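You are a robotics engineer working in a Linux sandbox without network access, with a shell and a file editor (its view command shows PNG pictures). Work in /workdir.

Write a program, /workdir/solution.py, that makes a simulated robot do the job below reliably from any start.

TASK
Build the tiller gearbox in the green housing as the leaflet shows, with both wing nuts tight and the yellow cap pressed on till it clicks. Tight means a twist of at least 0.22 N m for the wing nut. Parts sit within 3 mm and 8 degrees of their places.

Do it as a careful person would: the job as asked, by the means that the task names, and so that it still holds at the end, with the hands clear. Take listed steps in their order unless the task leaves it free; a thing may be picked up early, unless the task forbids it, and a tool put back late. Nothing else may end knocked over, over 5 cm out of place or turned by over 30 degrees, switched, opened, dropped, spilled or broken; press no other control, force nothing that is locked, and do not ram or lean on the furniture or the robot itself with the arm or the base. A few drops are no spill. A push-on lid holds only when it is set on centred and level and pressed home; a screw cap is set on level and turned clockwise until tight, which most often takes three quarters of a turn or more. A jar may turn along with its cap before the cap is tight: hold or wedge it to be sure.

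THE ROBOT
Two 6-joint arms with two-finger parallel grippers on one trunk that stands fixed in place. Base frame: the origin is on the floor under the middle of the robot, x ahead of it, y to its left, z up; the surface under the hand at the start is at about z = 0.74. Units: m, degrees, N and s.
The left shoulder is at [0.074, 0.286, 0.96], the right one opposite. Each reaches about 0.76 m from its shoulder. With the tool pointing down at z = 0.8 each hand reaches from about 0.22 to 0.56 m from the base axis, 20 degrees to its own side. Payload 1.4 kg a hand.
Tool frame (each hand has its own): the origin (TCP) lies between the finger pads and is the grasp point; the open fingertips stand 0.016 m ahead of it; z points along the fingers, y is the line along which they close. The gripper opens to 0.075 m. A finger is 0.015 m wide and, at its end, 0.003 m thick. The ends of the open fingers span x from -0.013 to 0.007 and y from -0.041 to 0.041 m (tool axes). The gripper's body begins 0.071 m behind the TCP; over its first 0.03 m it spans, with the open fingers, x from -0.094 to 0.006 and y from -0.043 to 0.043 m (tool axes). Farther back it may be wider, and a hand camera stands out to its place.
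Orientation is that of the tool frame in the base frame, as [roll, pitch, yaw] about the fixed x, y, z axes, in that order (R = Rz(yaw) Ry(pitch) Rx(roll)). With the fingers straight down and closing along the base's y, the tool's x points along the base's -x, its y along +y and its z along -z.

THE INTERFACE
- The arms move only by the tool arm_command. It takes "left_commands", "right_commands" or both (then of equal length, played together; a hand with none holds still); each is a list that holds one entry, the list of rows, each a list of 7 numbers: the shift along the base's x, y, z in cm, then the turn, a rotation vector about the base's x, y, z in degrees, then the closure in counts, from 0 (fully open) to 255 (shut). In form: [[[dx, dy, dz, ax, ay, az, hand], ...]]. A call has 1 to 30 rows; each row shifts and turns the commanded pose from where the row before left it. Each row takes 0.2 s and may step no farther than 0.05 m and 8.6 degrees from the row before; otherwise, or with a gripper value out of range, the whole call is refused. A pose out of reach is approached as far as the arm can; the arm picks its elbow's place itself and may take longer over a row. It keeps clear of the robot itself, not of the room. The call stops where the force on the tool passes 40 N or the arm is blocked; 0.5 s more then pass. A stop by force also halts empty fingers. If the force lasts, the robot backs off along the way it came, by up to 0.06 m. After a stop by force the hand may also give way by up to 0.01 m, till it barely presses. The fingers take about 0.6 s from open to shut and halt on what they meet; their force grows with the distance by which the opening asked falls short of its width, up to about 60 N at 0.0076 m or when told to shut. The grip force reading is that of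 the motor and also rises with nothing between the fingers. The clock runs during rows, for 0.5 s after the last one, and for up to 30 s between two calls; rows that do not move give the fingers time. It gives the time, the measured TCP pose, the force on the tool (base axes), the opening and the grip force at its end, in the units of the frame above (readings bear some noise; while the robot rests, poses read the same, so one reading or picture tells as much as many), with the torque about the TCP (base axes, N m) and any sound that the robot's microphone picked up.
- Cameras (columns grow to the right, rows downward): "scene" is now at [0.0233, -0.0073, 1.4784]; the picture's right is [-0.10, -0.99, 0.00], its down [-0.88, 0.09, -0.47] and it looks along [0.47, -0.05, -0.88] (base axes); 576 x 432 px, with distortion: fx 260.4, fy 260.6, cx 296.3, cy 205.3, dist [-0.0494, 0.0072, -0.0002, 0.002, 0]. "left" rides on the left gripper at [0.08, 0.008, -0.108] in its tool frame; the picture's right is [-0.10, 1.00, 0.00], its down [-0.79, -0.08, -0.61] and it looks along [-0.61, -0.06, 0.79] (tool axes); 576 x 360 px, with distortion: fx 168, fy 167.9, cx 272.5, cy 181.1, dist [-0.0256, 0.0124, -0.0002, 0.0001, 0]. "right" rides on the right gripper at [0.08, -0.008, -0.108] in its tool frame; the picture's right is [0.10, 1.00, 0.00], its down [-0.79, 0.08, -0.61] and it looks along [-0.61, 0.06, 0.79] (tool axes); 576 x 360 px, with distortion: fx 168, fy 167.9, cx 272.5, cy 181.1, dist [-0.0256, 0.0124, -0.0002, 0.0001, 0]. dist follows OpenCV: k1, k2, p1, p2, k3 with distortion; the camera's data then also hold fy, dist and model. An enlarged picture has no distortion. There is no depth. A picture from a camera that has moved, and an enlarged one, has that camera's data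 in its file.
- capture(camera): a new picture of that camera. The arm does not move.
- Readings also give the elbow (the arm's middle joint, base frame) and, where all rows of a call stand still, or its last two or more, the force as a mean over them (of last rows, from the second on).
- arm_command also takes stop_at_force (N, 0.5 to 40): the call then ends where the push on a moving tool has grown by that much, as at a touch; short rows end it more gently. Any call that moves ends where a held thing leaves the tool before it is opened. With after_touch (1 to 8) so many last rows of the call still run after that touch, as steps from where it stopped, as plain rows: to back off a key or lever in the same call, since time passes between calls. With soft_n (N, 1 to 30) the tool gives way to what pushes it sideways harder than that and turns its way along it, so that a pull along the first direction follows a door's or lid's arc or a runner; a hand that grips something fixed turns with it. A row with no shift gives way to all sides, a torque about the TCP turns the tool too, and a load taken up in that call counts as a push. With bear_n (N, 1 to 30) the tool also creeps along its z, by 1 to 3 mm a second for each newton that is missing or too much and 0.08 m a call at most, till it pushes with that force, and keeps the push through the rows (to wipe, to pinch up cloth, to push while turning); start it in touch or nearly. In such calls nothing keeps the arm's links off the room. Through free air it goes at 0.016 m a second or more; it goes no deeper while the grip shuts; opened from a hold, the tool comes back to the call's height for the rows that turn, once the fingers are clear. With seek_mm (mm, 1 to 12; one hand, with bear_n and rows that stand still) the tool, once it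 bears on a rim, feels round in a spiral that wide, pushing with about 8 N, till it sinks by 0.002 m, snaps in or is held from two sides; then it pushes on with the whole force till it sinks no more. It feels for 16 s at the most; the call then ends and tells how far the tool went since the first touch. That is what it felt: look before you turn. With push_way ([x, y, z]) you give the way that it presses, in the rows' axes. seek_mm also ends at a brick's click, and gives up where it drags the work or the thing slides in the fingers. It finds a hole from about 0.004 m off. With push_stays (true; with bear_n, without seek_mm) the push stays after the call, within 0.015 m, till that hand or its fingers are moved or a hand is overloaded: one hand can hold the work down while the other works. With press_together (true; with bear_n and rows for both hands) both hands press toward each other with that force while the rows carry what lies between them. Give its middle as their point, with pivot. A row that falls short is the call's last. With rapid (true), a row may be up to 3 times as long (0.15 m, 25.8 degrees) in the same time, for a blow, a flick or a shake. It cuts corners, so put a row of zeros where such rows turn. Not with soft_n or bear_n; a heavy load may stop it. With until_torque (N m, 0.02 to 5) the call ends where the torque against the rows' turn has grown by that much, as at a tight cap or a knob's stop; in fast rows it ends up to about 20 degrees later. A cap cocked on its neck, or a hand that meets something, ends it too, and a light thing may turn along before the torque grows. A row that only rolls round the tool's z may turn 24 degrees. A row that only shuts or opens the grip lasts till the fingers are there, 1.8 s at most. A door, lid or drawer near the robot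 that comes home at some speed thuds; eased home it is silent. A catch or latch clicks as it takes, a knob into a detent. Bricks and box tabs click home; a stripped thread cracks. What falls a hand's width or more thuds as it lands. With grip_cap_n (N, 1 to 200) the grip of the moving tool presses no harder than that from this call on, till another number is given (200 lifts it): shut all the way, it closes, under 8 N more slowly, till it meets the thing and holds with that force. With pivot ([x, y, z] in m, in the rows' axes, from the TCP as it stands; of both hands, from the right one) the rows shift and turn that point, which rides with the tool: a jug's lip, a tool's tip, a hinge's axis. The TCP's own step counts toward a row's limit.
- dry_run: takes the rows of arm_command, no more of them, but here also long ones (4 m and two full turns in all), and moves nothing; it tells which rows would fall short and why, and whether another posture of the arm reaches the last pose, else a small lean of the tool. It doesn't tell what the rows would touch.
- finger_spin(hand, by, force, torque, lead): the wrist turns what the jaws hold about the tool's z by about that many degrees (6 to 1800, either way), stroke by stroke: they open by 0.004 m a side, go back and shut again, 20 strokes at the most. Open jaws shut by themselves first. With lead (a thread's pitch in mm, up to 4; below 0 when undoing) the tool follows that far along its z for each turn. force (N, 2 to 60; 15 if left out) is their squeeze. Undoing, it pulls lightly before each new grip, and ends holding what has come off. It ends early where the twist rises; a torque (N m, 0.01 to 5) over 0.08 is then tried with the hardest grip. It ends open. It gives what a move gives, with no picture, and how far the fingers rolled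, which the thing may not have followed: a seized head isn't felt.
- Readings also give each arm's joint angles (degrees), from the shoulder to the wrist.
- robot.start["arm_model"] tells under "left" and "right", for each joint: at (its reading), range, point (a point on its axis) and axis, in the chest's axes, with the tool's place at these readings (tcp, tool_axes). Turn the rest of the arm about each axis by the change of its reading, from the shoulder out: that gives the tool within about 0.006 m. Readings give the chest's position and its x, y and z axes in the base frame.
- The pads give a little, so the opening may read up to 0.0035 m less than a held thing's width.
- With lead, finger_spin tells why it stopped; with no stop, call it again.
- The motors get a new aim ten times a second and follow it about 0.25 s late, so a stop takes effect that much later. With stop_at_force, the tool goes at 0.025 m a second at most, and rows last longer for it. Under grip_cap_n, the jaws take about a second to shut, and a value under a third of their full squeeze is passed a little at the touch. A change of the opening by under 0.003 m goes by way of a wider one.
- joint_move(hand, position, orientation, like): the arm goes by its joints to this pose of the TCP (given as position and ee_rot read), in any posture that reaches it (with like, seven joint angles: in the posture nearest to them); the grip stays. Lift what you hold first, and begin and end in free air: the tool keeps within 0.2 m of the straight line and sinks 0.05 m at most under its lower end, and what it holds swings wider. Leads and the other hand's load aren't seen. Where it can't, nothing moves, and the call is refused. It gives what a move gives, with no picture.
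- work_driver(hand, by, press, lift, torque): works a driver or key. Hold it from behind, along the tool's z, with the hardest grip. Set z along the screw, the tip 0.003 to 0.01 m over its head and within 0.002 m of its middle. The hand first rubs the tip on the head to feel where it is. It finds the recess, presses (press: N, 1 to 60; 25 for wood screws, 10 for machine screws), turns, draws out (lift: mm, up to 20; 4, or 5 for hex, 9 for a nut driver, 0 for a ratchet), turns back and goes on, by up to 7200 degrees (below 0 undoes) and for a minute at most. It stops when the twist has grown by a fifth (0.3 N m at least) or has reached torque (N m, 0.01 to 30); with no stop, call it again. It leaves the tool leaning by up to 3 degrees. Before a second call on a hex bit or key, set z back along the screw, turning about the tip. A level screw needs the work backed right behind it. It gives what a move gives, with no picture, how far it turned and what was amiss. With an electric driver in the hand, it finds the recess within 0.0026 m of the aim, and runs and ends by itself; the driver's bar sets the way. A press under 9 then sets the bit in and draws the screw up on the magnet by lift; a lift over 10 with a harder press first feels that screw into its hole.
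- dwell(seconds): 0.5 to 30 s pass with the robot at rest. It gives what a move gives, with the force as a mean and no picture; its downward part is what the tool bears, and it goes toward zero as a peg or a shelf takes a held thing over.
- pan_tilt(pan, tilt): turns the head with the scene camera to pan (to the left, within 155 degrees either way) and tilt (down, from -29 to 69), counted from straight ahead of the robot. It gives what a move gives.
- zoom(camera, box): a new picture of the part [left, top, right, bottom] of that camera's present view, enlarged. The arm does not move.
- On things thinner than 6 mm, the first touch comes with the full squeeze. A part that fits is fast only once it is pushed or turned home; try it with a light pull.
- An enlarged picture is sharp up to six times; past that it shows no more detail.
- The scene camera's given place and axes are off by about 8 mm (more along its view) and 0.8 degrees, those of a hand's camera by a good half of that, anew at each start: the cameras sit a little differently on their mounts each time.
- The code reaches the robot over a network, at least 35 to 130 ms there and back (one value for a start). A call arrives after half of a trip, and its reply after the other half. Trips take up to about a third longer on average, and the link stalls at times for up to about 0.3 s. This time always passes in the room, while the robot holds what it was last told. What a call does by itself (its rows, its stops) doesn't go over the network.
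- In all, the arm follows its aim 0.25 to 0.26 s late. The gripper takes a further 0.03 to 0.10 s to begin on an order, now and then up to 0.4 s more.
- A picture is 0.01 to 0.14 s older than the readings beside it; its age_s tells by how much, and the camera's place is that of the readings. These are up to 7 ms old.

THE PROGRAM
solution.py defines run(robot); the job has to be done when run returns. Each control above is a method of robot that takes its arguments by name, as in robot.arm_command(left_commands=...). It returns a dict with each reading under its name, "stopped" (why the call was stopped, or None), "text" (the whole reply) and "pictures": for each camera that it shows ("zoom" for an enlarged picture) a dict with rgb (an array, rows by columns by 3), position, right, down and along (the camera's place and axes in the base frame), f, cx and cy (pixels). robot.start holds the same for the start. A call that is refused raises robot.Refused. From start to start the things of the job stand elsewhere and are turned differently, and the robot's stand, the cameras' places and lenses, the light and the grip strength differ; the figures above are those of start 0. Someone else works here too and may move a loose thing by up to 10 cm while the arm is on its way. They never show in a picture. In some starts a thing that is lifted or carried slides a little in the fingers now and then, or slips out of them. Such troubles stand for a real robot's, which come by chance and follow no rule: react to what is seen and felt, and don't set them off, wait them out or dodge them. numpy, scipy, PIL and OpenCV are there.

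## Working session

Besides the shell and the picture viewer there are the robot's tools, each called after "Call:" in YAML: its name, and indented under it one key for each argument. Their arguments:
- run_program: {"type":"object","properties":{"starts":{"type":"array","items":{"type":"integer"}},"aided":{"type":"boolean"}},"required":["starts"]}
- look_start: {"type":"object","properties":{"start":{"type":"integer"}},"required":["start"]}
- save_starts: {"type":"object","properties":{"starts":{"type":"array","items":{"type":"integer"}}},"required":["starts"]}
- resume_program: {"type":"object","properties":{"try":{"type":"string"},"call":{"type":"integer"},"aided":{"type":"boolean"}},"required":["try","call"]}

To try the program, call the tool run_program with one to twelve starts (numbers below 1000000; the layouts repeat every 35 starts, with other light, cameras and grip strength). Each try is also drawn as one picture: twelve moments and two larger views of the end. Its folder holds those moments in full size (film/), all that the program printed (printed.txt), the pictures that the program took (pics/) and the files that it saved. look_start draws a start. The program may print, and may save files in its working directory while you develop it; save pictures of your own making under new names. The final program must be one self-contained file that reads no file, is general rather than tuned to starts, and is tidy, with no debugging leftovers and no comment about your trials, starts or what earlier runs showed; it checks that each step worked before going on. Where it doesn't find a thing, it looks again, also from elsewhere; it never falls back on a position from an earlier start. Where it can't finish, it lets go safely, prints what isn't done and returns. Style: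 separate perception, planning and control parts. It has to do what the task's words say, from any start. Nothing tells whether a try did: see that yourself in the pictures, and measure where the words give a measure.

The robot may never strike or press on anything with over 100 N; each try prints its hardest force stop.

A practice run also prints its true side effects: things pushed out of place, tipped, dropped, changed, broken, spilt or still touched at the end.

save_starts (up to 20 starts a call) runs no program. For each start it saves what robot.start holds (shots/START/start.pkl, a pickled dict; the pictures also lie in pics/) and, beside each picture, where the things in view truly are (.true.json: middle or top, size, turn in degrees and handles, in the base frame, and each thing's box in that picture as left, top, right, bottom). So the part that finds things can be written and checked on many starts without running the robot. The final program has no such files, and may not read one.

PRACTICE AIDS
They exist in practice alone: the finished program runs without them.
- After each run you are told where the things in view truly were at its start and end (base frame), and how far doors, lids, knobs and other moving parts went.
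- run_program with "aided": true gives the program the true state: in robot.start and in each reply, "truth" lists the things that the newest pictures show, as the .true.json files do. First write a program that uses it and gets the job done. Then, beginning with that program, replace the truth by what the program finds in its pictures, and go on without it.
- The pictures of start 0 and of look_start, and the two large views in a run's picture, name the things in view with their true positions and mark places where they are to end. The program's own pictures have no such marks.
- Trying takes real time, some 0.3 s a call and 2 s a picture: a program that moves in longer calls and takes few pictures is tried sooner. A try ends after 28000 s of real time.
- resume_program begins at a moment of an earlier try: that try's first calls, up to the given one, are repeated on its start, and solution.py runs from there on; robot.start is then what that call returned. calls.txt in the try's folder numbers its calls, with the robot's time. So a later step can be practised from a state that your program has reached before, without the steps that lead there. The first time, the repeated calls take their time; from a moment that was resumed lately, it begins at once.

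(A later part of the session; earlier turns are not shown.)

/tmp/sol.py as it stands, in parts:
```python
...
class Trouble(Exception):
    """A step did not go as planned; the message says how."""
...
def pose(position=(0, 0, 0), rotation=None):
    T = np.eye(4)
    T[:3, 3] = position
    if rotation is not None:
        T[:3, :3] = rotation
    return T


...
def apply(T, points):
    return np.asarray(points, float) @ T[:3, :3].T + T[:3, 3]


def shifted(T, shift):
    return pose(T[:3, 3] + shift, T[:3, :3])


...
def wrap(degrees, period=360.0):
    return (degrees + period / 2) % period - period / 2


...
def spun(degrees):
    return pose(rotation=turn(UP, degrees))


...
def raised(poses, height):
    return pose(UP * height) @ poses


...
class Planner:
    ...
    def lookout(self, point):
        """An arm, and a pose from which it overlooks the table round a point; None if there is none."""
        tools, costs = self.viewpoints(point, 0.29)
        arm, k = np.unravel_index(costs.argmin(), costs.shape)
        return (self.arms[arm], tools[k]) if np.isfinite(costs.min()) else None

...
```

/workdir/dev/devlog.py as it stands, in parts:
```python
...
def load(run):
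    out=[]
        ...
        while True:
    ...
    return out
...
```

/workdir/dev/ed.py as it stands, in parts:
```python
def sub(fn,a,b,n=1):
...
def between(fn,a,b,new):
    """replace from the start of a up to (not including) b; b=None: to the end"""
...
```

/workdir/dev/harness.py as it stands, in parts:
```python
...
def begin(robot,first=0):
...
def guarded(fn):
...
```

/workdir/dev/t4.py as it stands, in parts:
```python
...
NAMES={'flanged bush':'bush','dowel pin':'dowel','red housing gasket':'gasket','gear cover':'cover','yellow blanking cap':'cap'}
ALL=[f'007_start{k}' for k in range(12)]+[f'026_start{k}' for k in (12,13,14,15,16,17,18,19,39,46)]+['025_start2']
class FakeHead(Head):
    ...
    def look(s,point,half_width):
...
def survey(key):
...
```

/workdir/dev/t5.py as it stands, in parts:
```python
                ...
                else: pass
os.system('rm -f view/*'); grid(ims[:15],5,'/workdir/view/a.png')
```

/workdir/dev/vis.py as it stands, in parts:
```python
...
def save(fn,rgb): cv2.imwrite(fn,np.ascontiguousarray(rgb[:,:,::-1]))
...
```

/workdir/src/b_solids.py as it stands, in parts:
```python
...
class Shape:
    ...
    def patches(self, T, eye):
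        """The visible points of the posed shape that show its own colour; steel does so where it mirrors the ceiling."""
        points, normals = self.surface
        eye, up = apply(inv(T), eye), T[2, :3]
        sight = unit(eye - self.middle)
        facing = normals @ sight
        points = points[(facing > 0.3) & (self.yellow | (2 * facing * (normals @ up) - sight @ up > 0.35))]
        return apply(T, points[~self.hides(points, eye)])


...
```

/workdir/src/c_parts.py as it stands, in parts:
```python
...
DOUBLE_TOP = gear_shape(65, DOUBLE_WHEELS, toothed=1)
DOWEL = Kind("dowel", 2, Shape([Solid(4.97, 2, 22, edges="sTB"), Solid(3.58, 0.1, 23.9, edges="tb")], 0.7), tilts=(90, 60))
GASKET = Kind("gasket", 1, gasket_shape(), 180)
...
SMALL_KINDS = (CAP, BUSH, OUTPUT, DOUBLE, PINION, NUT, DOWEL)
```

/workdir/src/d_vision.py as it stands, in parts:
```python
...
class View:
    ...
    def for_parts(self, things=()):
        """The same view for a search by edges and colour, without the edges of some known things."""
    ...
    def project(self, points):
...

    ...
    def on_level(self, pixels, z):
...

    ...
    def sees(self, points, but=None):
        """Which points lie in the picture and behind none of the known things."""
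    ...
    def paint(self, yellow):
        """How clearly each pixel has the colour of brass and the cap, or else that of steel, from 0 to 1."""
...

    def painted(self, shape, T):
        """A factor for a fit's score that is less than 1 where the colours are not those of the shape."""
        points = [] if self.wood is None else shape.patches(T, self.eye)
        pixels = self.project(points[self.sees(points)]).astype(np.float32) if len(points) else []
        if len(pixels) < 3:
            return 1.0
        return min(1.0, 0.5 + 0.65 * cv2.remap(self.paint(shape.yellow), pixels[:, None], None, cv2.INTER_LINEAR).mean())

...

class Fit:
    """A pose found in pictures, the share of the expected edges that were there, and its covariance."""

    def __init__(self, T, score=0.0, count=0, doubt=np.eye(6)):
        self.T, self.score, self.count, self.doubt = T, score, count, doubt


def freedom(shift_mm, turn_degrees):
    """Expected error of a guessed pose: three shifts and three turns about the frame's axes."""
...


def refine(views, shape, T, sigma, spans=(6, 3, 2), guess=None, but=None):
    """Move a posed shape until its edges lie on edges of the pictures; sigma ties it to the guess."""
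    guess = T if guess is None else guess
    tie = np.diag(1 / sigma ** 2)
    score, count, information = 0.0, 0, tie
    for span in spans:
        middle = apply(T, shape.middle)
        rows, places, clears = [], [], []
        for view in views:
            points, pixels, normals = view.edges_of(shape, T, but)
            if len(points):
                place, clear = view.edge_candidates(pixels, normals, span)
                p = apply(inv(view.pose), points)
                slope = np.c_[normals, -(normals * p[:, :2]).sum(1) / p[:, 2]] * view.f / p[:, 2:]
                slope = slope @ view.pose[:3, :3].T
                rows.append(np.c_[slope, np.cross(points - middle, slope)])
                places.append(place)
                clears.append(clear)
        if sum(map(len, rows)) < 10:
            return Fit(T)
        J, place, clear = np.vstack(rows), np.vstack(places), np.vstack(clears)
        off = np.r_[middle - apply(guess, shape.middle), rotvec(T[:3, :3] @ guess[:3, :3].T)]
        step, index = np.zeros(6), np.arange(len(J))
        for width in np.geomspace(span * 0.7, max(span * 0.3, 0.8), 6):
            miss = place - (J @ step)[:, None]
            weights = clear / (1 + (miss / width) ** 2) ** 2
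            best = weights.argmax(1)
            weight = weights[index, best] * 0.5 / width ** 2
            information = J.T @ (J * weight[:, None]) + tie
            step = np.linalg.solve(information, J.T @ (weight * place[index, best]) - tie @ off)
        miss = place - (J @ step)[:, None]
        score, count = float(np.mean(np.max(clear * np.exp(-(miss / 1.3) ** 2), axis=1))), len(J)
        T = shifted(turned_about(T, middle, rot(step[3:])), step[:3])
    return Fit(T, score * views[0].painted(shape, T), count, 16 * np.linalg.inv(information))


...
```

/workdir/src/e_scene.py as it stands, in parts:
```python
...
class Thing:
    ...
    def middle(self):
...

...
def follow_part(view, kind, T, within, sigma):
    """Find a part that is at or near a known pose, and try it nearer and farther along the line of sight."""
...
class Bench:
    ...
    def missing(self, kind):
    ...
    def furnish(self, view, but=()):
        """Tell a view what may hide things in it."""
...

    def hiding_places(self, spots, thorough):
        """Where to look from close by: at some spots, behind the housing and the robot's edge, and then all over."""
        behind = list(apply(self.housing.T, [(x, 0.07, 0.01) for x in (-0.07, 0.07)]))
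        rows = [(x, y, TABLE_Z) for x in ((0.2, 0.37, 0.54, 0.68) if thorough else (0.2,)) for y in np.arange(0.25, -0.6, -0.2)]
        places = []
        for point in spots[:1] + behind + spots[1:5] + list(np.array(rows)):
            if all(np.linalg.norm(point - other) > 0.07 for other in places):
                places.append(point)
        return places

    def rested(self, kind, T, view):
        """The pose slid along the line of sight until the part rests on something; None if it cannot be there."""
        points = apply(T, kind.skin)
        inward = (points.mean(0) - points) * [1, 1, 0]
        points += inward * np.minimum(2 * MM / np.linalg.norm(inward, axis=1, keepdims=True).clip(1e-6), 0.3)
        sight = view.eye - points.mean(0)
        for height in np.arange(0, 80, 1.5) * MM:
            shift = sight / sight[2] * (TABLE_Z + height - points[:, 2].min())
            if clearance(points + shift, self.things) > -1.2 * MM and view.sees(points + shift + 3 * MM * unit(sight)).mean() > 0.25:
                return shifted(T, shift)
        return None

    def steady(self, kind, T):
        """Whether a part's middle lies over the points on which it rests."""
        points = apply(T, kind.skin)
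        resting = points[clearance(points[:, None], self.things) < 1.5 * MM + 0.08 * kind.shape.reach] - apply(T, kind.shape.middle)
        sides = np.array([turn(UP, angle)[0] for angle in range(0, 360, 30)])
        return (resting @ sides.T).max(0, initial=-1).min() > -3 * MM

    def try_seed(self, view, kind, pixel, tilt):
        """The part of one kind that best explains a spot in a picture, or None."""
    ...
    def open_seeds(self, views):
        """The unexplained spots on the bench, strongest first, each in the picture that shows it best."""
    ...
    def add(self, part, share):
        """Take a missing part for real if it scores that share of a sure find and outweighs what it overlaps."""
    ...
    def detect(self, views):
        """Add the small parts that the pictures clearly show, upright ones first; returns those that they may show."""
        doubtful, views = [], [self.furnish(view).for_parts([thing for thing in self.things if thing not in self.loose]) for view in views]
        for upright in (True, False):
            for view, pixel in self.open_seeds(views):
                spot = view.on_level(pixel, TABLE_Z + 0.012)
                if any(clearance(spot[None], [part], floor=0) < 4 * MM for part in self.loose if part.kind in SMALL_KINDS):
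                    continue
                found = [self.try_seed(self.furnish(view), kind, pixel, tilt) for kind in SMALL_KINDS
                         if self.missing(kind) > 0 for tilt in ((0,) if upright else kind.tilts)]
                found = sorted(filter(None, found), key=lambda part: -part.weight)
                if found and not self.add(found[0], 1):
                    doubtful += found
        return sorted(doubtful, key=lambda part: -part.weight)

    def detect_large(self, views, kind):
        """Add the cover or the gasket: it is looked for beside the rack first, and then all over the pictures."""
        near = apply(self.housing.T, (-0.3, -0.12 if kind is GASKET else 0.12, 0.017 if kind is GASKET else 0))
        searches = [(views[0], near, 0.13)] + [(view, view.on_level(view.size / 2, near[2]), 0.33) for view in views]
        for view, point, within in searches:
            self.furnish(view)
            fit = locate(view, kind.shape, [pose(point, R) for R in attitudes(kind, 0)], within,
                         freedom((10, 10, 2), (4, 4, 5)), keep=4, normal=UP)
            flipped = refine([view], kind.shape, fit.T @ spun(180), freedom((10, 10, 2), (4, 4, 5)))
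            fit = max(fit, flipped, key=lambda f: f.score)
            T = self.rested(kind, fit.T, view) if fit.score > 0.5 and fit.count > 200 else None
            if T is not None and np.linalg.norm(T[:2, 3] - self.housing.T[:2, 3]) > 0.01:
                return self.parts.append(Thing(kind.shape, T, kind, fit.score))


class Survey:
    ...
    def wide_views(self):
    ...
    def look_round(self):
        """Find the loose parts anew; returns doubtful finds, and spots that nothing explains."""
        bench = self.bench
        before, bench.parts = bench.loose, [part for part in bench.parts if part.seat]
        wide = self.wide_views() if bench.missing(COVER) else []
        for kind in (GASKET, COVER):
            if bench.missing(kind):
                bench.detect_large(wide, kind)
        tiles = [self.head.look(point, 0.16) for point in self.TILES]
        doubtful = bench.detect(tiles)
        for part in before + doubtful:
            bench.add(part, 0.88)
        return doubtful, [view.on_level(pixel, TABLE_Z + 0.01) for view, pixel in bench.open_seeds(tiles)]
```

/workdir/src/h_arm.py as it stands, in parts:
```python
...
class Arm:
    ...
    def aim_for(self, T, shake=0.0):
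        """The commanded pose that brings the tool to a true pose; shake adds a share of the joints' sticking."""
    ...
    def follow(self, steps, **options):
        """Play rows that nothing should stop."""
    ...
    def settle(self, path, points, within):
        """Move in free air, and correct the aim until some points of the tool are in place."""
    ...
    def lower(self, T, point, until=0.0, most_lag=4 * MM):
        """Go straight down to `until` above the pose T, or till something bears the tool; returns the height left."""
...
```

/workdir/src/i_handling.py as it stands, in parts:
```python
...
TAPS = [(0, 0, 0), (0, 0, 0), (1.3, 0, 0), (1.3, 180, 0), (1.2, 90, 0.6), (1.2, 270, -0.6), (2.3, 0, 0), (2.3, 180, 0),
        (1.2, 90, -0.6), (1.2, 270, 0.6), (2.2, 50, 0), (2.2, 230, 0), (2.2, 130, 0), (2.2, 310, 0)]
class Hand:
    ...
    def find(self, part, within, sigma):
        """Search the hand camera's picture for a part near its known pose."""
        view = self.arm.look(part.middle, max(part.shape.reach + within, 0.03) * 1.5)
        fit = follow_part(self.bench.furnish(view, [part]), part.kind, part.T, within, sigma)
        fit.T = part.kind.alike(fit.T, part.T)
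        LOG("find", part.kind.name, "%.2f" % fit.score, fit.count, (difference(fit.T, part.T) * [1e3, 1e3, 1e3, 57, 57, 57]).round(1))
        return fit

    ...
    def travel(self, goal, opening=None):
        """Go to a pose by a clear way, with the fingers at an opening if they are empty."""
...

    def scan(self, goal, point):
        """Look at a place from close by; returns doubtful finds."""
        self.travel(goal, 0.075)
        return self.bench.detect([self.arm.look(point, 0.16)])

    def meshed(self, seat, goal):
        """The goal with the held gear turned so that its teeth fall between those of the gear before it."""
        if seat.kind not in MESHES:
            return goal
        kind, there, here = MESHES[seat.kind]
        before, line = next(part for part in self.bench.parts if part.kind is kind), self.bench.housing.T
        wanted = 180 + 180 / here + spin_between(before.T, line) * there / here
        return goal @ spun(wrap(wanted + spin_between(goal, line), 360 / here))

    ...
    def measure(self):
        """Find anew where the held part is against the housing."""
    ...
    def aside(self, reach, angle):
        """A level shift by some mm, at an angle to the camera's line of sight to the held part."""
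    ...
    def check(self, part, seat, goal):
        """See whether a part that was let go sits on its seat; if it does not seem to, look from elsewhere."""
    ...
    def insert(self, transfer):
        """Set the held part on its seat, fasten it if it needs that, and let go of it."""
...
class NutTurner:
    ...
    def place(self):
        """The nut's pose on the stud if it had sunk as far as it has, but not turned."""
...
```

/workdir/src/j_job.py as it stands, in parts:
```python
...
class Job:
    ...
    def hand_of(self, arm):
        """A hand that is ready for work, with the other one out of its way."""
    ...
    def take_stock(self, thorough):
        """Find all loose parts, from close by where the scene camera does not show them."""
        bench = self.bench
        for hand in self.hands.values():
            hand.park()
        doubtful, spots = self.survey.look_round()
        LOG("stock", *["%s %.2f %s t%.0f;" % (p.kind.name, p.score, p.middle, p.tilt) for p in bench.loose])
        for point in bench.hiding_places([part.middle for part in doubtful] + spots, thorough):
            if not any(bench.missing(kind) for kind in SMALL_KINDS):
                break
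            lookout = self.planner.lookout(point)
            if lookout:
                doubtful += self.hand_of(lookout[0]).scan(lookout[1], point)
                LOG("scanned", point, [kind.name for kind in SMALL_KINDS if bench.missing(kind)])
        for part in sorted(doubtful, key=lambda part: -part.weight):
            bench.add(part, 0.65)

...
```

```bash
cd /workdir && cat > /tmp/e1.py <<'EOF'
import sys; sys.path.insert(0,'/workdir/dev')
from ed import *
between('src/i_handling.py','TAPS = [','class Hand:','''TAPS = [(0, 0, 0), (0, 0, 0), (1.5, 0, 0), (1.5, 180, 0), (1.2, 90, 0.6), (1.2, 270, -0.6), (3, 0, 0), (3, 180, 0),
        (1.2, 90, -0.6), (1.2, 270, 0.6), (2.4, 50, 0), (2.4, 230, 0), (2.4, 130, 0), (2.4, 310, 0)]


''')
between('src/i_handling.py','    def feel_in(','    def check(','''    def grope(self, goal, level):
        """Slide the held part in growing rings over the rim that bears it at a level; tells whether it has sunk in."""
        arm, point, tool = self.arm, self.held[:3, 3], goal @ inv(self.held)
        centre = arm.miss(tool, point) * [1, 1, 0] + (level - 7 * MM) * UP
        for radius in (2, 3.5, 5, 6.5):
            ring = [self.aside(radius, angle) for angle in range(0, 390, 30)] + [np.zeros(3)]
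            arm.follow([arm.aim_for(shifted(tool, centre + offset)) for offset in ring])
            miss = arm.miss(tool, point)
            LOG("grope", radius, (miss / MM).round(1), arm.force)
            if -miss[2] < level - 2.5 * MM:
                self.held = inv(arm.T) @ shifted(arm.T @ self.held, miss * [1, 1, 0])
                return True
            centre += miss * [0.7, 0.7, 0]
        return False

    def feel_in(self, seat, goal, until):
        """Lower the held part to `until` above its goal. Where it is held up, feel for the hole, or lift it and try anew."""
        arm, level, taps = self.arm, seat.travel, 0
        ends = np.array([(-STUD_X, 0, 0), (STUD_X, 0, 0)] if seat.spins else [(0, 0, 0)]) * MM
        for _ in range(16 if seat.spins else 10):
            reach, angle, spin = TAPS[taps % len(TAPS)]
            if seat.kind in MESHES and level < 0.013:
                reach, spin = 0, wrap(taps * 0.382, 1) * seat.kind.period
            elif not seat.spins:
                spin = 0
            target = shifted(goal, self.aside(reach, angle)) @ spun(spin)
            if level > seat.travel - 3 * MM:
                arm.settle([raised(target, seat.travel + 3.5 * MM) @ inv(self.held)], apply(self.held, ends), 0.9 * MM)
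            else:
                arm.place([raised(target, level + (6 if seat.spins else 3.5) * MM) @ inv(self.held)])
            if level > seat.travel - 3 * MM or seat.spins:
                self.measure()
            left = arm.lower(target @ inv(self.held), self.held[:3, 3], min(until, 0.8 * MM))
            if left > max(until, seat.travel - 3 * MM) and not seat.spins and self.grope(target, left):
                left = arm.lower(target @ inv(self.held), self.held[:3, 3], min(until, 0.8 * MM))
            if left < until:
                return
            level, taps = left, 1 if left < level - 4 * MM and taps else taps + 1
            LOG("held up at %.1f" % (left / MM))
        raise Trouble("the " + seat.name + " does not go in")

''')
EOF
cat dev/ed.py; python3 /tmp/e1.py; sed -n '/def grope/,/def check/p' src/i_handling.py | head -5; cat /tmp/t4a.txt /tmp/t4b.txt
```

```text
def sub(fn,a,b,n=1):
    fn='/workdir/'+fn; s=open(fn).read(); assert a in s,(fn,a); open(fn,'w').write(s.replace(a,b,n))
def between(fn,a,b,new):
    """replace from the start of a up to (not including) b; b=None: to the end"""
    fn='/workdir/'+fn; s=open(fn).read(); i=s.index(a); j=len(s) if b is None else s.index(b,i+1); open(fn,'w').write(s[:i]+new+s[j:])
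    def grope(self, goal, level):
        """Slide the held part in growing rings over the rim that bears it at a level; tells whether it has sunk in."""
        arm, point, tool = self.arm, self.held[:3, 3], goal @ inv(self.held)
        centre = arm.miss(tool, point) * [1, 1, 0] + (level - 7 * MM) * UP
        for radius in (2, 3.5, 5, 6.5):
007_start0 2s 48s spots 15 bus59 cap69(tilt 22/20)
007_start1 2s 28s spots 25 
```

```bash
cd /workdir && cat dev/times.py; python3 dev/times.py 024 2>&1 | tail -30; grep -E "PLAN" runs/024_start3/out.txt | cut -c1-90; tail -3 runs/024_start3/out.txt; tail -2 runs/024_start3/calls.txt
```

```text
import sys,glob,numpy as np
sys.path.insert(0,'/workdir/dev')
from devlog import load
L=load(sorted(glob.glob(f'/workdir/runs/{sys.argv[1]}*'))[0]); d={}
for e in L[1:]: d.setdefault(e[1],[]).append(e[4])
print({k:(len(v),round(sum(v))) for k,v in d.items()})
A=[(len(next(v for k,v in e[2].items() if 'commands' in k)[0]),e[4]) for e in L if e[1]=='arm_command']; A=np.array(A)
print('rows',A[:,0].sum(),'fit per row, per call',np.polyfit(A[:,0],A[:,1],1).round(3))
{'arm_command': (309, 1095), 'dwell': (2, 2), 'zoom': (178, 206), 'pan_tilt': (1, 1), 'capture': (1, 1)}
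rows 2812.0 fit per row, per call [0.209 1.643]
  30   69s PLAN input bush left cost 0.7 bush [0.241 0.104 0.751] lean 0 
  56  148s PLAN middle bush right cost 0.7 bush [ 0.423 -0.215  0.76 ] lean 1 
  84  226s PLAN output bush right cost 1.8 bush [ 0.581 -0.166  0.751] lean 20 
 108  291s PLAN input pinion right cost 1.7 input pinion [ 0.275 -0.277  0.79 ] lean 20 
 129  343s PLAN double gear left cost 2.5 double gear [0.565 0.054 0.773] lean 25 
 152  411s PLAN output gear right cost 0.7 output gear [ 0.327 -0.1    0.785] lean 0 
 178  480s PLAN far dowel left cost 0.8 dowel [0.23  0.028 0.752] lean 4 
 199  535s PLAN near dowel right cost 1.1 dowel [ 0.211 -0.033  0.752] lean 11 
 220  608s PLAN gasket left cost 1.0 gasket [0.304 0.329 0.758] lean 0 
 256  729s PLAN cover left cost 0.8 cover [0.496 0.333 0.762] lean 5 
 286  851s PLAN left wing nut left cost 2.1 wing nut [0.29  0.126 0.75 ] lean 9 
 373 1129s PLAN right wing nut right cost 1.7 wing nut [0.288 0.032 0.75 ] lean 5 
 457 1375s PLAN cap right cost 5.1 cap [ 0.649 -0.273  0.745] lean 35 
 487 1446s press 24.0 [-1.7  0.4 12.4]
 489 1451s fix 0.63 719 [-0.7  0.8  0.6  0.   0.   0. ] [0.33 0.18 0.28 0.17 0.32 0.22]
 489 1451s check 0.71 244 [ 0.7 -0.5  0.2  0.3  0.1 -0. ]
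490 907.6 s arm_command
491 913.5 s arm_command
```

```bash
sleep 420; cat /tmp/t4a.txt /tmp/t4b.txt
```

```text
007_start0 2s 48s spots 15 bus59 cap69(tilt 22/20)
007_start2 2s 103s spots 19 bus70(tilt 180/180) bus59 out47(tilt 59/60) MISSED dowel [0.376, -0.103, 0.76] 0 MISSED dowel [0.658, -0.333, 0.752] 0
007_start4 2s 89s spots 11 out49 MISSED dowel [0.317, -0.218, 0.745] 90 cap66(tilt 26/29) MISSED dowel [0.429, -0.047, 0.76] 0
007_start6 3s 43s spots 19 dow55(dz -9)
007_start8 3s 40s spots 19 dow59 dow56
007_start10 3s 47s spots 26 MISSED dowel [0.649, -0.445, 0.752] 0 cap64(tilt 21/22)
026_start12 3s 37s spots 15 MISSED dowel [0.53, -0.513, 0.752] 0
026_start14 3s 38s spots 26 
007_start1 2s 28s spots 25 
007_start3 2s 27s spots 25 
007_start5 2s 31s spots 19 bus68(tilt 180/180)
007_start7 2s 25s spots 16 
007_start9 2s 29s spots 14 dow58 dow58
007_start11 3s 46s spots 31 dou55(tilt 50/53) cap64(tilt 27/23)
026_start13 2s 31s spots 23 
026_start15 3s 112s spots 24 MISSED double gear [0.347, -0.054, 0.769] 36 FALSE double gear [0.35  0.008 0.778] 0.45 tilt 66
026_start17 3s 31s spots 15 bus71(tilt 180/180)
026_start19 3s 56s spots 12 MISSED wing nut [0.173, 0.044, 0.749] 0
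026_start46 3s 56s spots 30 dou57(tilt 51/53) cap68(tilt 23/23)
```

```bash
cd /workdir && sleep 100; cat /tmp/t4a.txt /tmp/t4b.txt | grep -E "18|16|39|025"; ls view; python3 dev/t5.py 007_start2,dowel,0.376,-0.103 007_start2,dowel,0.658,-0.333 007_start10,dowel,0.649,-0.445 026_start12,dowel,0.53,-0.513 007_start6,dowel,0.3,0 026_start15,double,0.347,-0.054
```

```text
007_start2 2s 103s spots 19 bus70(tilt 180/180) bus59 out47(tilt 59/60) MISSED dowel [0.376, -0.103, 0.76] 0 MISSED dowel [0.658, -0.333, 0.752] 0
007_start4 2s 89s spots 11 out49 MISSED dowel [0.317, -0.218, 0.745] 90 cap66(tilt 26/29) MISSED dowel [0.429, -0.047, 0.76] 0
026_start16 3s 34s spots 13 MISSED dowel [0.588, -0.377, 0.752] 0
026_start18 3s 47s spots 14 bus65(tilt 180/180) dow55(tilt 72/90) cap67(tilt 29/19)
026_start39 3s 48s spots 19 MISSED bush [0.186, -0.138, 0.751] 0 MISSED dowel [0.317, -0.218, 0.745] 90 cap68(tilt 26/29) MISSED dowel [0.429, -0.047, 0.76] 0
007_start5 2s 31s spots 19 bus68(tilt 180/180)
007_start7 2s 25s spots 16 
026_start17 3s 31s spots 15 bus71(tilt 180/180)
d007_start10_0.png
d007_start2_0.png
d007_start2_1.png
d007_start4_0.png
d007_start4_1.png
d026_start12_0.png
d026_start15_0.png
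d026_start15_1.png
d026_start16_0.png
d026_start18_0.png
d026_start18_1.png
d026_start19_0.png
d026_start39_0.png
d026_start39_1.png
d026_start39_2.png
007_start2 dowel [449. 303.] 0 score 0.51 raw 0.51 n 132 [ 0.377 -0.114  0.759] tilt 0 0.4s
007_start2 dowel [449. 303.] 90 score 0.21 raw 0.22 n 138 [ 0.379 -0.115  0.752] tilt 90 0.4s
007_start2 dowel [449. 303.] 60 score 0.29 raw 0.30 n 121 [ 0.379 -0.109  0.757] tilt 56 0.4s
007_start2 dowel [434. 202.] 0 score 0.48 raw 0.47 n 137 [ 0.66  -0.347  0.752] tilt 2 0.2s
007_start2 dowel [434. 202.] 90 score 0.39 raw 0.41 n 136 [ 0.666 -0.351  0.745] tilt 92 0.2s
007_start2 dowel [434. 202.] 60 score 0.41 raw 0.57 n 132 [ 0.667 -0.351  0.749] tilt 58 0.2s
007_start10 dowel [196. 219.] 0 score 0.48 raw 0.48 n 136 [ 0.661 -0.442  0.752] tilt 2 0.2s
007_start10 dowel [196. 219.] 90 score 0.34 raw 0.36 n 138 [ 0.668 -0.447  0.745] tilt 90 0.2s
007_start10 dowel [196. 219.] 60 score 0.41 raw 0.57 n 132 [ 0.669 -0.447  0.749] tilt 60 0.2s
026_start12 dowel [398. 361.] 0 score 0.46 raw 0.45 n 137 [ 0.542 -0.514  0.752] tilt 2 0.2s
026_start12 dowel [398. 361.] 90 score 0.33 raw 0.34 n 138 [ 0.547 -0.52   0.745] tilt 91 0.2s
026_start12 dowel [398. 361.] 60 score 0.44 raw 0.45 n 132 [ 0.541 -0.514  0.748] tilt 67 0.2s
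026_start15 double [399. 326.] 53 score 0.44 raw 0.46 n 413 [ 0.349 -0.058  0.769] tilt 35 0.9s
026_start15 double [399. 326.] 127 score 0.21 raw 0.29 n 436 [ 0.344 -0.05   0.769] tilt 144 0.9s
026_start15 double [399. 326.] 20 score 0.30 raw 0.30 n 425 [ 0.349 -0.059  0.77 ] tilt 29 1.0s
026_start15 double [368.  90.] 53 score 0.34 raw 0.37 n 363 [ 0.349 -0.059  0.768] tilt 37 0.7s
026_start15 double [382. 369.] 53 score 0.44 raw 0.46 n 413 [ 0.349 -0.058  0.769] tilt 35 0.9s
026_start15 double [382. 369.] 127 score 0.21 raw 0.29 n 436 [ 0.344 -0.05   0.769] tilt 144 0.9s
026_start15 double [382. 369.] 20 score 0.30 raw 0.30 n 425 [ 0.349 -0.059  0.77 ] tilt 28 0.9s
026_start15 double [310. 372.] 53 score 0.44 raw 0.46 n 413 [ 0.349 -0.058  0.769] tilt 35 0.8s
026_start15 double [310. 372.] 20 score 0.30 raw 0.29 n 423 [ 0.349 -0.059  0.77 ] tilt 28 0.9s
026_start15 double [310. 372.] 70 score 0.42 raw 0.44 n 477 [0.35  0.011 0.778] tilt 66 0.9s
026_start15 double [323. 309.] 53 score 0.44 raw 0.46 n 413 [ 0.349 -0.058  0.769] tilt 35 0.8s
026_start15 double [323. 309.] 127 score 0.21 raw 0.29 n 436 [ 0.344 -0.05   0.769] tilt 144 0.6s
026_start15 double [306.  62.] 53 score 0.34 raw 0.37 n 364 [ 0.349 -0.059  0.768] tilt 36 0.7s
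026_start15 double [306.  62.] 70 score 0.45 raw 0.47 n 441 [0.35  0.008 0.778] tilt 66 0.9s
```

```bash
cd /workdir && cat > /tmp/t9.py <<'EOF'
import sys; sys.path.insert(0,'/workdir/dev')
from t4 import *
ims=[]
for key,x,y in (('007_start2',0.66,-0.347),('007_start10',0.661,-0.442),('026_start12',0.542,-0.514),('026_start16',0.59,-0.377),('007_start3',0.23,0.028)):
    s,head=survey(key); b=s.bench; p=np.array([x,y,0.752]); v=head.look(p,0.16).for_parts(); c=v.project(p).astype(int)
    crop=lambda im: cv2.resize(cv2.copyMakeBorder(im,40,40,40,40,cv2.BORDER_CONSTANT)[c[1]:c[1]+80,c[0]:c[0]+80],None,fx=3,fy=3,interpolation=cv2.INTER_NEAREST)
    ims+=[np.vstack([crop(v.rgb),crop(cv2.cvtColor((v.paint(False)*255).astype(np.uint8),cv2.COLOR_GRAY2RGB))])]
    print(v.wood, len(DOWEL.shape.patches(pose(p),v.eye)))
os.system('rm -f view/*'); save('/workdir/view/a.png',np.hstack(ims))
EOF
python3 /tmp/t9.py
```

```text
[0.53  0.312] 32
[0.563 0.321] 32
[0.584 0.329] 33
[0.558 0.313] 32
[0.649 0.378] 36
```

View /workdir/view/a.png

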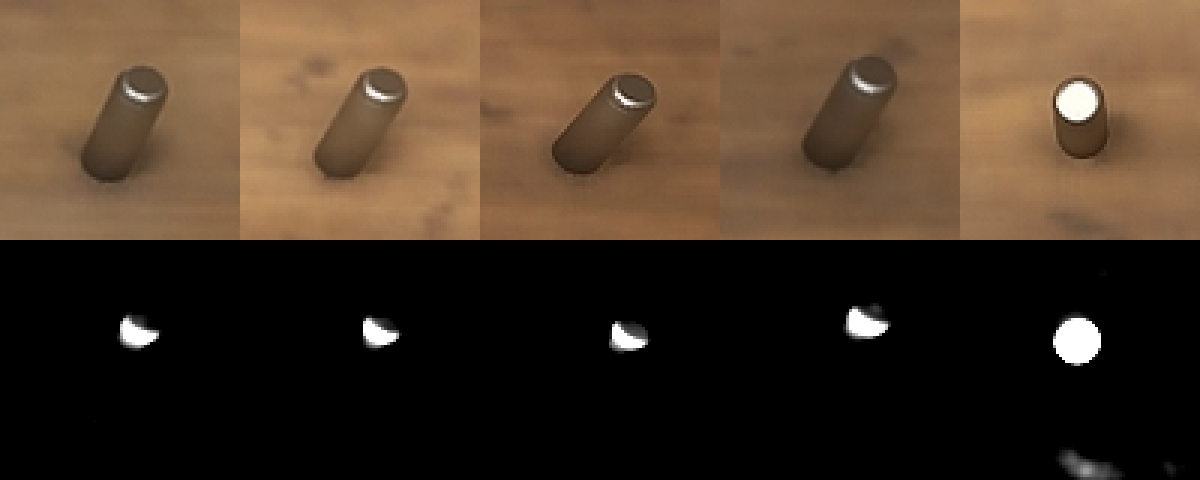

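```bash
cd /workdir && cat > /tmp/e2.py <<'EOF'
import sys; sys.path.insert(0,'/workdir/dev')
from ed import *
sub('src/b_solids.py','- sight @ up > 0.35))]','- sight @ up > 0.75))]')
sub('src/d_vision.py','min(1.0, 0.5 + 0.65 * cv2.remap','min(1.0, 0.55 + 0.75 * cv2.remap')
sub('src/e_scene.py','< 1.5 * MM + 0.08 * kind.shape.reach]','< 0.8 * MM + 0.08 * kind.shape.reach]')
sub('src/e_scene.py','.min() > -3 * MM\n','.min() > -0.12 * kind.shape.reach\n')
sub('src/c_parts.py','0.7), tilts=(90, 60))','0.7), tilts=(90, 60), sure=0.53)')
sub('src/e_scene.py','''    def detect_large(''','''    def confirm(self, view, doubtful):
        """Score doubtful finds anew by a picture from another side, and add those that it bears out."""
        view = self.furnish(view).for_parts([thing for thing in self.things if thing not in self.loose])
        for part in doubtful:
            if self.missing(part.kind) > 0 and part not in self.parts and view.sees(part.middle[None] + 0.01 * UP)[0]:
                fit = follow_part(view, part.kind, part.T, 0.012, freedom(5, 3))
                LOG("confirm", part.kind.name, part.middle, "t%.0f %.2f %.2f" % (part.tilt, part.score, fit.score))
                part.score = 0.58 * (part.score + min(fit.score, 1.3 * part.score))
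        for part in sorted(doubtful, key=lambda part: -part.weight):
            self.add(part, 1)

    def detect_large(''')
sub('src/e_scene.py','''                    doubtful += found
''','''                    doubtful += [part for part in found if part.score > 0.65 * part.kind.sure]
''')
sub('src/e_scene.py','''        for part in before + doubtful:
            bench.add(part, 0.88)
''','''        for part in before:
            bench.add(part, 0.65)
''')
between('src/i_handling.py','    def scan(','    def meshed(','''    def scan(self, goal, point, doubtful):
        """Look at a place from close by, for doubtful finds and for new ones; returns those that stay in doubt."""
        self.travel(goal, 0.075)
        view = self.arm.look(point, 0.16)
        self.bench.confirm(view, doubtful)
        return doubtful + self.bench.detect([view])

''')
sub('src/j_job.py','doubtful += self.hand_of(lookout[0]).scan(lookout[1], point)','doubtful = self.hand_of(lookout[0]).scan(lookout[1], point, doubtful)')
sub('src/j_job.py','''        for point in bench.hiding_places([part.middle for part in doubtful] + spots, thorough):
''','''        for point in bench.hiding_places([part.middle for part in doubtful if bench.missing(part.kind)], spots, thorough):
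''')
between('src/e_scene.py','    def hiding_places(','    def rested(','''    def hiding_places(self, finds, spots, thorough):
        """Where to look from close by: at doubtful finds, behind the housing, at some spots, and then all over."""
        behind = list(apply(self.housing.T, [(x, 0.07, 0.01) for x in (-0.07, 0.07)]))
        rows = [(x, y, TABLE_Z) for x in ((0.2, 0.37, 0.54, 0.68) if thorough else (0.2,)) for y in np.arange(0.25, -0.6, -0.2)]
        places = []
        for point in finds[:6] + behind + spots[:4] + list(np.array(rows)):
            if all(np.linalg.norm(point - other) > 0.07 for other in places):
                places.append(point)
        return places

''')
sub('src/i_handling.py','''        fit = follow_part(self.bench.furnish(view, [part]), part.kind, part.T, within, sigma)
''','''        view = self.bench.furnish(view, [part])
        fit = follow_part(view.for_parts() if part.kind in SMALL_KINDS else view, part.kind, part.T, within, sigma)
''')
EOF
python3 /tmp/e2.py; cat > dev/stub_dev.py <<'EOF'
import sys,time,json
sys.path.insert(0,'/workdir/dev')
import harness as h
g=h.g
OPT=json.load(open('/workdir/dev/opt.json'))
class Abort(Exception): pass
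def run(robot):
    robot=h.begin(robot); t0=time.time(); n=[0]
    g['SEATS'][:]=[s for k,s in enumerate(g['SEATS']) if k not in OPT.get('skip',[])]
    def LOG(*a):
        h.LOG(*a)
        if a and a[0]=='TROUBLE':
            n[0]+=1
            if n[0]>=OPT.get('troubles',3): raise Abort('too many troubles')
        if time.time()-t0>OPT.get('minutes',35)*60: raise Abort('too long')
    g['LOG']=LOG
    exec(OPT.get('code',''),g)
    h.guarded(lambda: g['run'](robot))
EOF
cp dev/stub_dev.py solution.py; echo '{"skip":[],"troubles":4,"minutes":45}' > dev/opt.json
rm -f view/*; (OMP_NUM_THREADS=1 python3 dev/t4.py 007_start2 026_start12 026_start18 007_start10 > /tmp/t4a.txt 2>&1 &) ;  OMP_NUM_THREADS=1 python3 dev/t4.py 007_start4 026_start16 007_start6 007_start11; sleep 20; cat /tmp/t4a.txt
```

```text
007_start4 3s 87s spots 16 MISSED output gear [0.499, -0.294, 0.784] 0 MISSED dowel [0.317, -0.218, 0.745] 90 cap66(tilt 26/29) MISSED dowel [0.429, -0.047, 0.76] 0
026_start16 3s 27s spots 12 
007_start6 3s 29s spots 19 dow71(dz -9)
007_start11 3s 51s spots 31 dou55(tilt 50/53) cap64(tilt 27/23)
007_start2 3s 108s spots 24 bus70(tilt 180/180) MISSED bush [0.521, -0.263, 0.76] 0 MISSED output gear [0.507, -0.1, 0.775] 60 MISSED dowel [0.376, -0.103, 0.76] 0 FALSE output gear [0.187 0.135 0.774] 0.51 tilt 77
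026_start12 3s 27s spots 14 
026_start18 3s 41s spots 16 bus65(tilt 180/180) MISSED dowel [0.29, -0.082, 0.745] 90 cap67(tilt 29/19)
```

```bash
cd /workdir && ls view && python3 tools/mont.py /tmp/m.png 4 1 view/d*.png && rm view/* && cp /tmp/m.png view/a.png
```

```text
d007_start2_0.png
d007_start2_1.png
d007_start2_2.png
d007_start2_3.png
d007_start4_0.png
d007_start4_1.png
d007_start4_2.png
d026_start18_0.png
d026_start18_1.png
```

View /workdir/view/a.png

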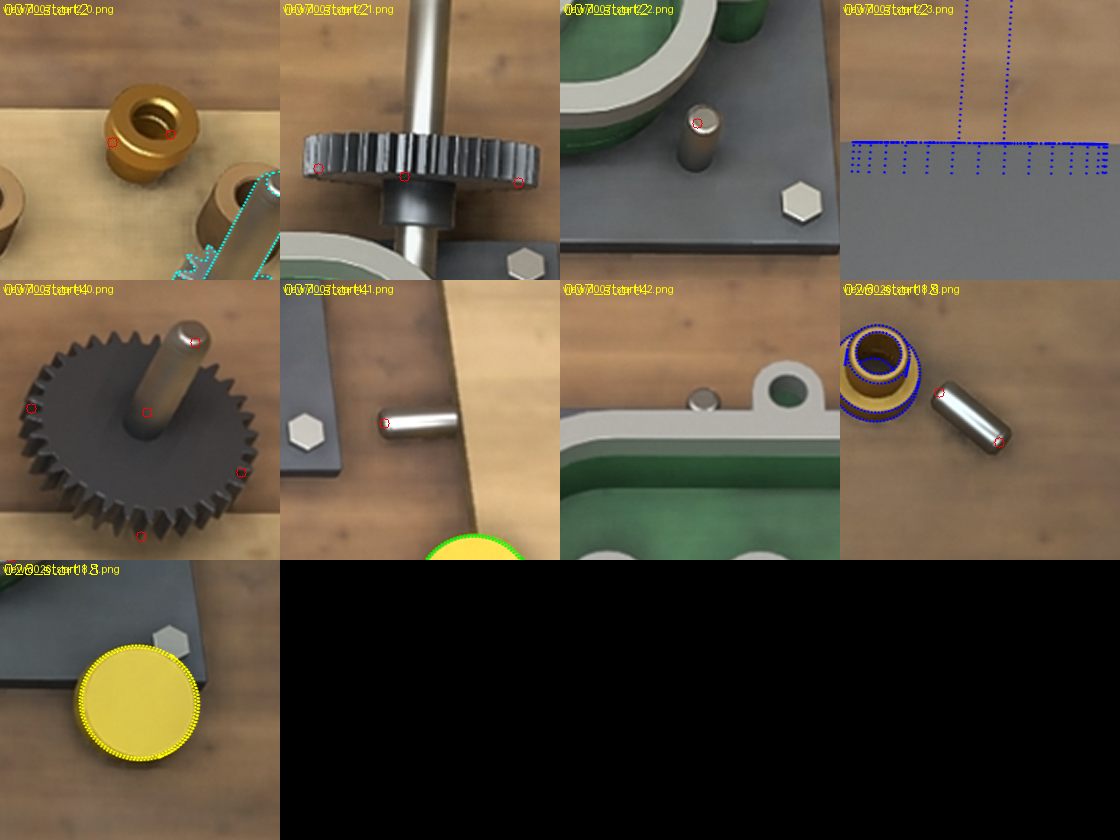

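```bash
cd /workdir && cat > /tmp/e3.py <<'EOF'
import sys; sys.path.insert(0,'/workdir/dev')
from ed import *
sub('src/d_vision.py','rows, places, clears = [], [], []','rows, places, clears, shares = [], [], [], []')
sub('src/d_vision.py','''                clears.append(clear)
''','''                clears.append(clear)
                shares.append(uncrowded(pixels))
''')
sub('src/d_vision.py','float(np.mean(np.max(clear * np.exp(-(miss / 1.3) ** 2), axis=1))), len(J)','float(np.average(np.max(clear * np.exp(-(miss / 1.3) ** 2), axis=1), weights=np.concatenate(shares))), len(J)')
sub('src/d_vision.py','''class Fit:''','''def uncrowded(pixels):
    """A weight for each pixel, such that those that fall together count as one."""
    _, cell, count = np.unique(np.round(pixels / 2) @ [1, 4096], return_inverse=True, return_counts=True)
    return 1 / count[cell]


class Fit:''')
EOF
python3 /tmp/e3.py; cat > dev/t10.py <<'EOF'
"""t10.py KEY...: all candidates for all seeds -> keep/cand_KEY.pkl"""
from t4 import *
import t4
keys=ALL[::2] if sys.argv[1]=='a' else ALL[1::2] if sys.argv[1]=='b' else ALL if sys.argv[1]=='all' else sys.argv[1:]
for key in keys:
    t0=time.time(); s,head=survey(key); b=s.bench; wide=s.wide_views()
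    for kind in (GASKET,COVER): b.detect_large(wide,kind)
    T=[(NAMES.get(t['name'],t['name']),np.array(t['centre']),t.get('tilt') or 0) for t in head.truth]
    off=np.median([p.middle-c for p in b.parts for n,c,_ in T if n==p.kind.name],axis=0)*[1,1,0]
    tiles=[b.furnish(head.look(p,0.16)).for_parts(b.things) for p in s.TILES]; out=[]
    for v,px in b.open_seeds(tiles):
        spot=v.on_level(px,0.76)
        near=[n for n,c,_ in T for k in SMALL_KINDS if k.name==n and np.linalg.norm((c+off-spot)[:2])<k.shape.reach+0.012]
        for kind in SMALL_KINDS:
            for tilt in (0,*kind.tilts):
                if near and tilt and kind.name not in near and kind.plain is not kind.shape: continue
                p=b.try_seed(b.furnish(v),kind,px,tilt)
                if p:
                    hit=[(tuple(c.round(3)),tt) for n,c,tt in T if n==kind.name and np.linalg.norm(c+off-p.middle)<0.011]
                    out.append(dict(kind=kind.name,tried=tilt,tilt=p.tilt,score=p.score,at=p.middle,hit=hit,near=near,T=p.T))
    pickle.dump((T,out),open(f'/workdir/keep/cand_{key}.pkl','wb')); print(key,time.time()-t0,flush=True)
EOF
(OMP_NUM_THREADS=1 nice python3 dev/t10.py all > /tmp/t10.txt 2>&1 &); sleep 45; cat /tmp/t10.txt
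```

```text
(no output)
```

Call:
run_program:
  starts: [11]

```text
start 11: the program ran to its end; ended at 1149 s after 588 calls; force stops 0; side effects: none; picture: runs/027_start11/film.png
truly, at the start (base frame, m): flanged bush middle [0.402, -0.181, 0.76], turned 39.0 degrees; flanged bush middle [0.499, -0.22, 0.76], turned 6.0 degrees; flanged bush middle [0.643, -0.168, 0.751], turned -121.0 degrees; input pinion middle [0.31, -0.041, 0.78], turned 42.0 degrees; double gear middle [0.595, -0.343, 0.772], turned -76.0 degrees; output gear middle [0.513, -0.11, 0.784], turned -13.0 degrees; dowel pin middle [0.264, -0.203, 0.752], turned -54.0 degrees; dowel pin middle [0.491, -0.323, 0.761], turned 176.0 degrees; red housing gasket middle [0.35, 0.33, 0.758], turned -90.0 degrees; gear cover middle [0.546, 0.315, 0.761], turned -91.0 degrees; wing nut middle [0.327, 0.063, 0.749], turned -145.0 degrees; wing nut middle [0.494, 0.177, 0.749], turned 178.0 degrees; yellow blanking cap middle [0.313, -0.337, 0.752], turned 50.0 degrees
truly, at the end (base frame, m): flanged bush middle [0.47, 0.08, 0.765], turned -21.0 degrees; flanged bush middle [0.471, 0.038, 0.765], turned -137.0 degrees; input pinion middle [0.47, 0.08, 0.797], turned 106.0 degrees; double gear middle [0.471, 0.038, 0.789], turned -13.0 degrees; output gear middle [0.471, -0.008, 0.801], turned 56.0 degrees; dowel pin middle [0.525, 0.03, 0.786], turned -9.0 degrees; dowel pin middle [0.415, 0.03, 0.786], turned -51.0 degrees; red housing gasket middle [0.47, 0.03, 0.785], turned -90.0 degrees; gear cover middle [0.47, 0.03, 0.807], turned -90.0 degrees; wing nut middle [0.47, 0.126, 0.818], turned 27.0 degrees; wing nut middle [0.47, -0.066, 0.818], turned -169.0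 degrees; yellow blanking cap middle [0.47, 0.038, 0.825], turned 11.0 degrees
The gearbox is built.
```

```bash
cat /tmp/t10.txt
```

```text
007_start0 237.80991911888123
007_start1 396.0973355770111
007_start2 219.82046675682068
007_start3 372.46874380111694
007_start4 194.29802107810974
007_start5 200.6055920124054
007_start6 191.42187643051147
007_start7 269.56055974960327
```

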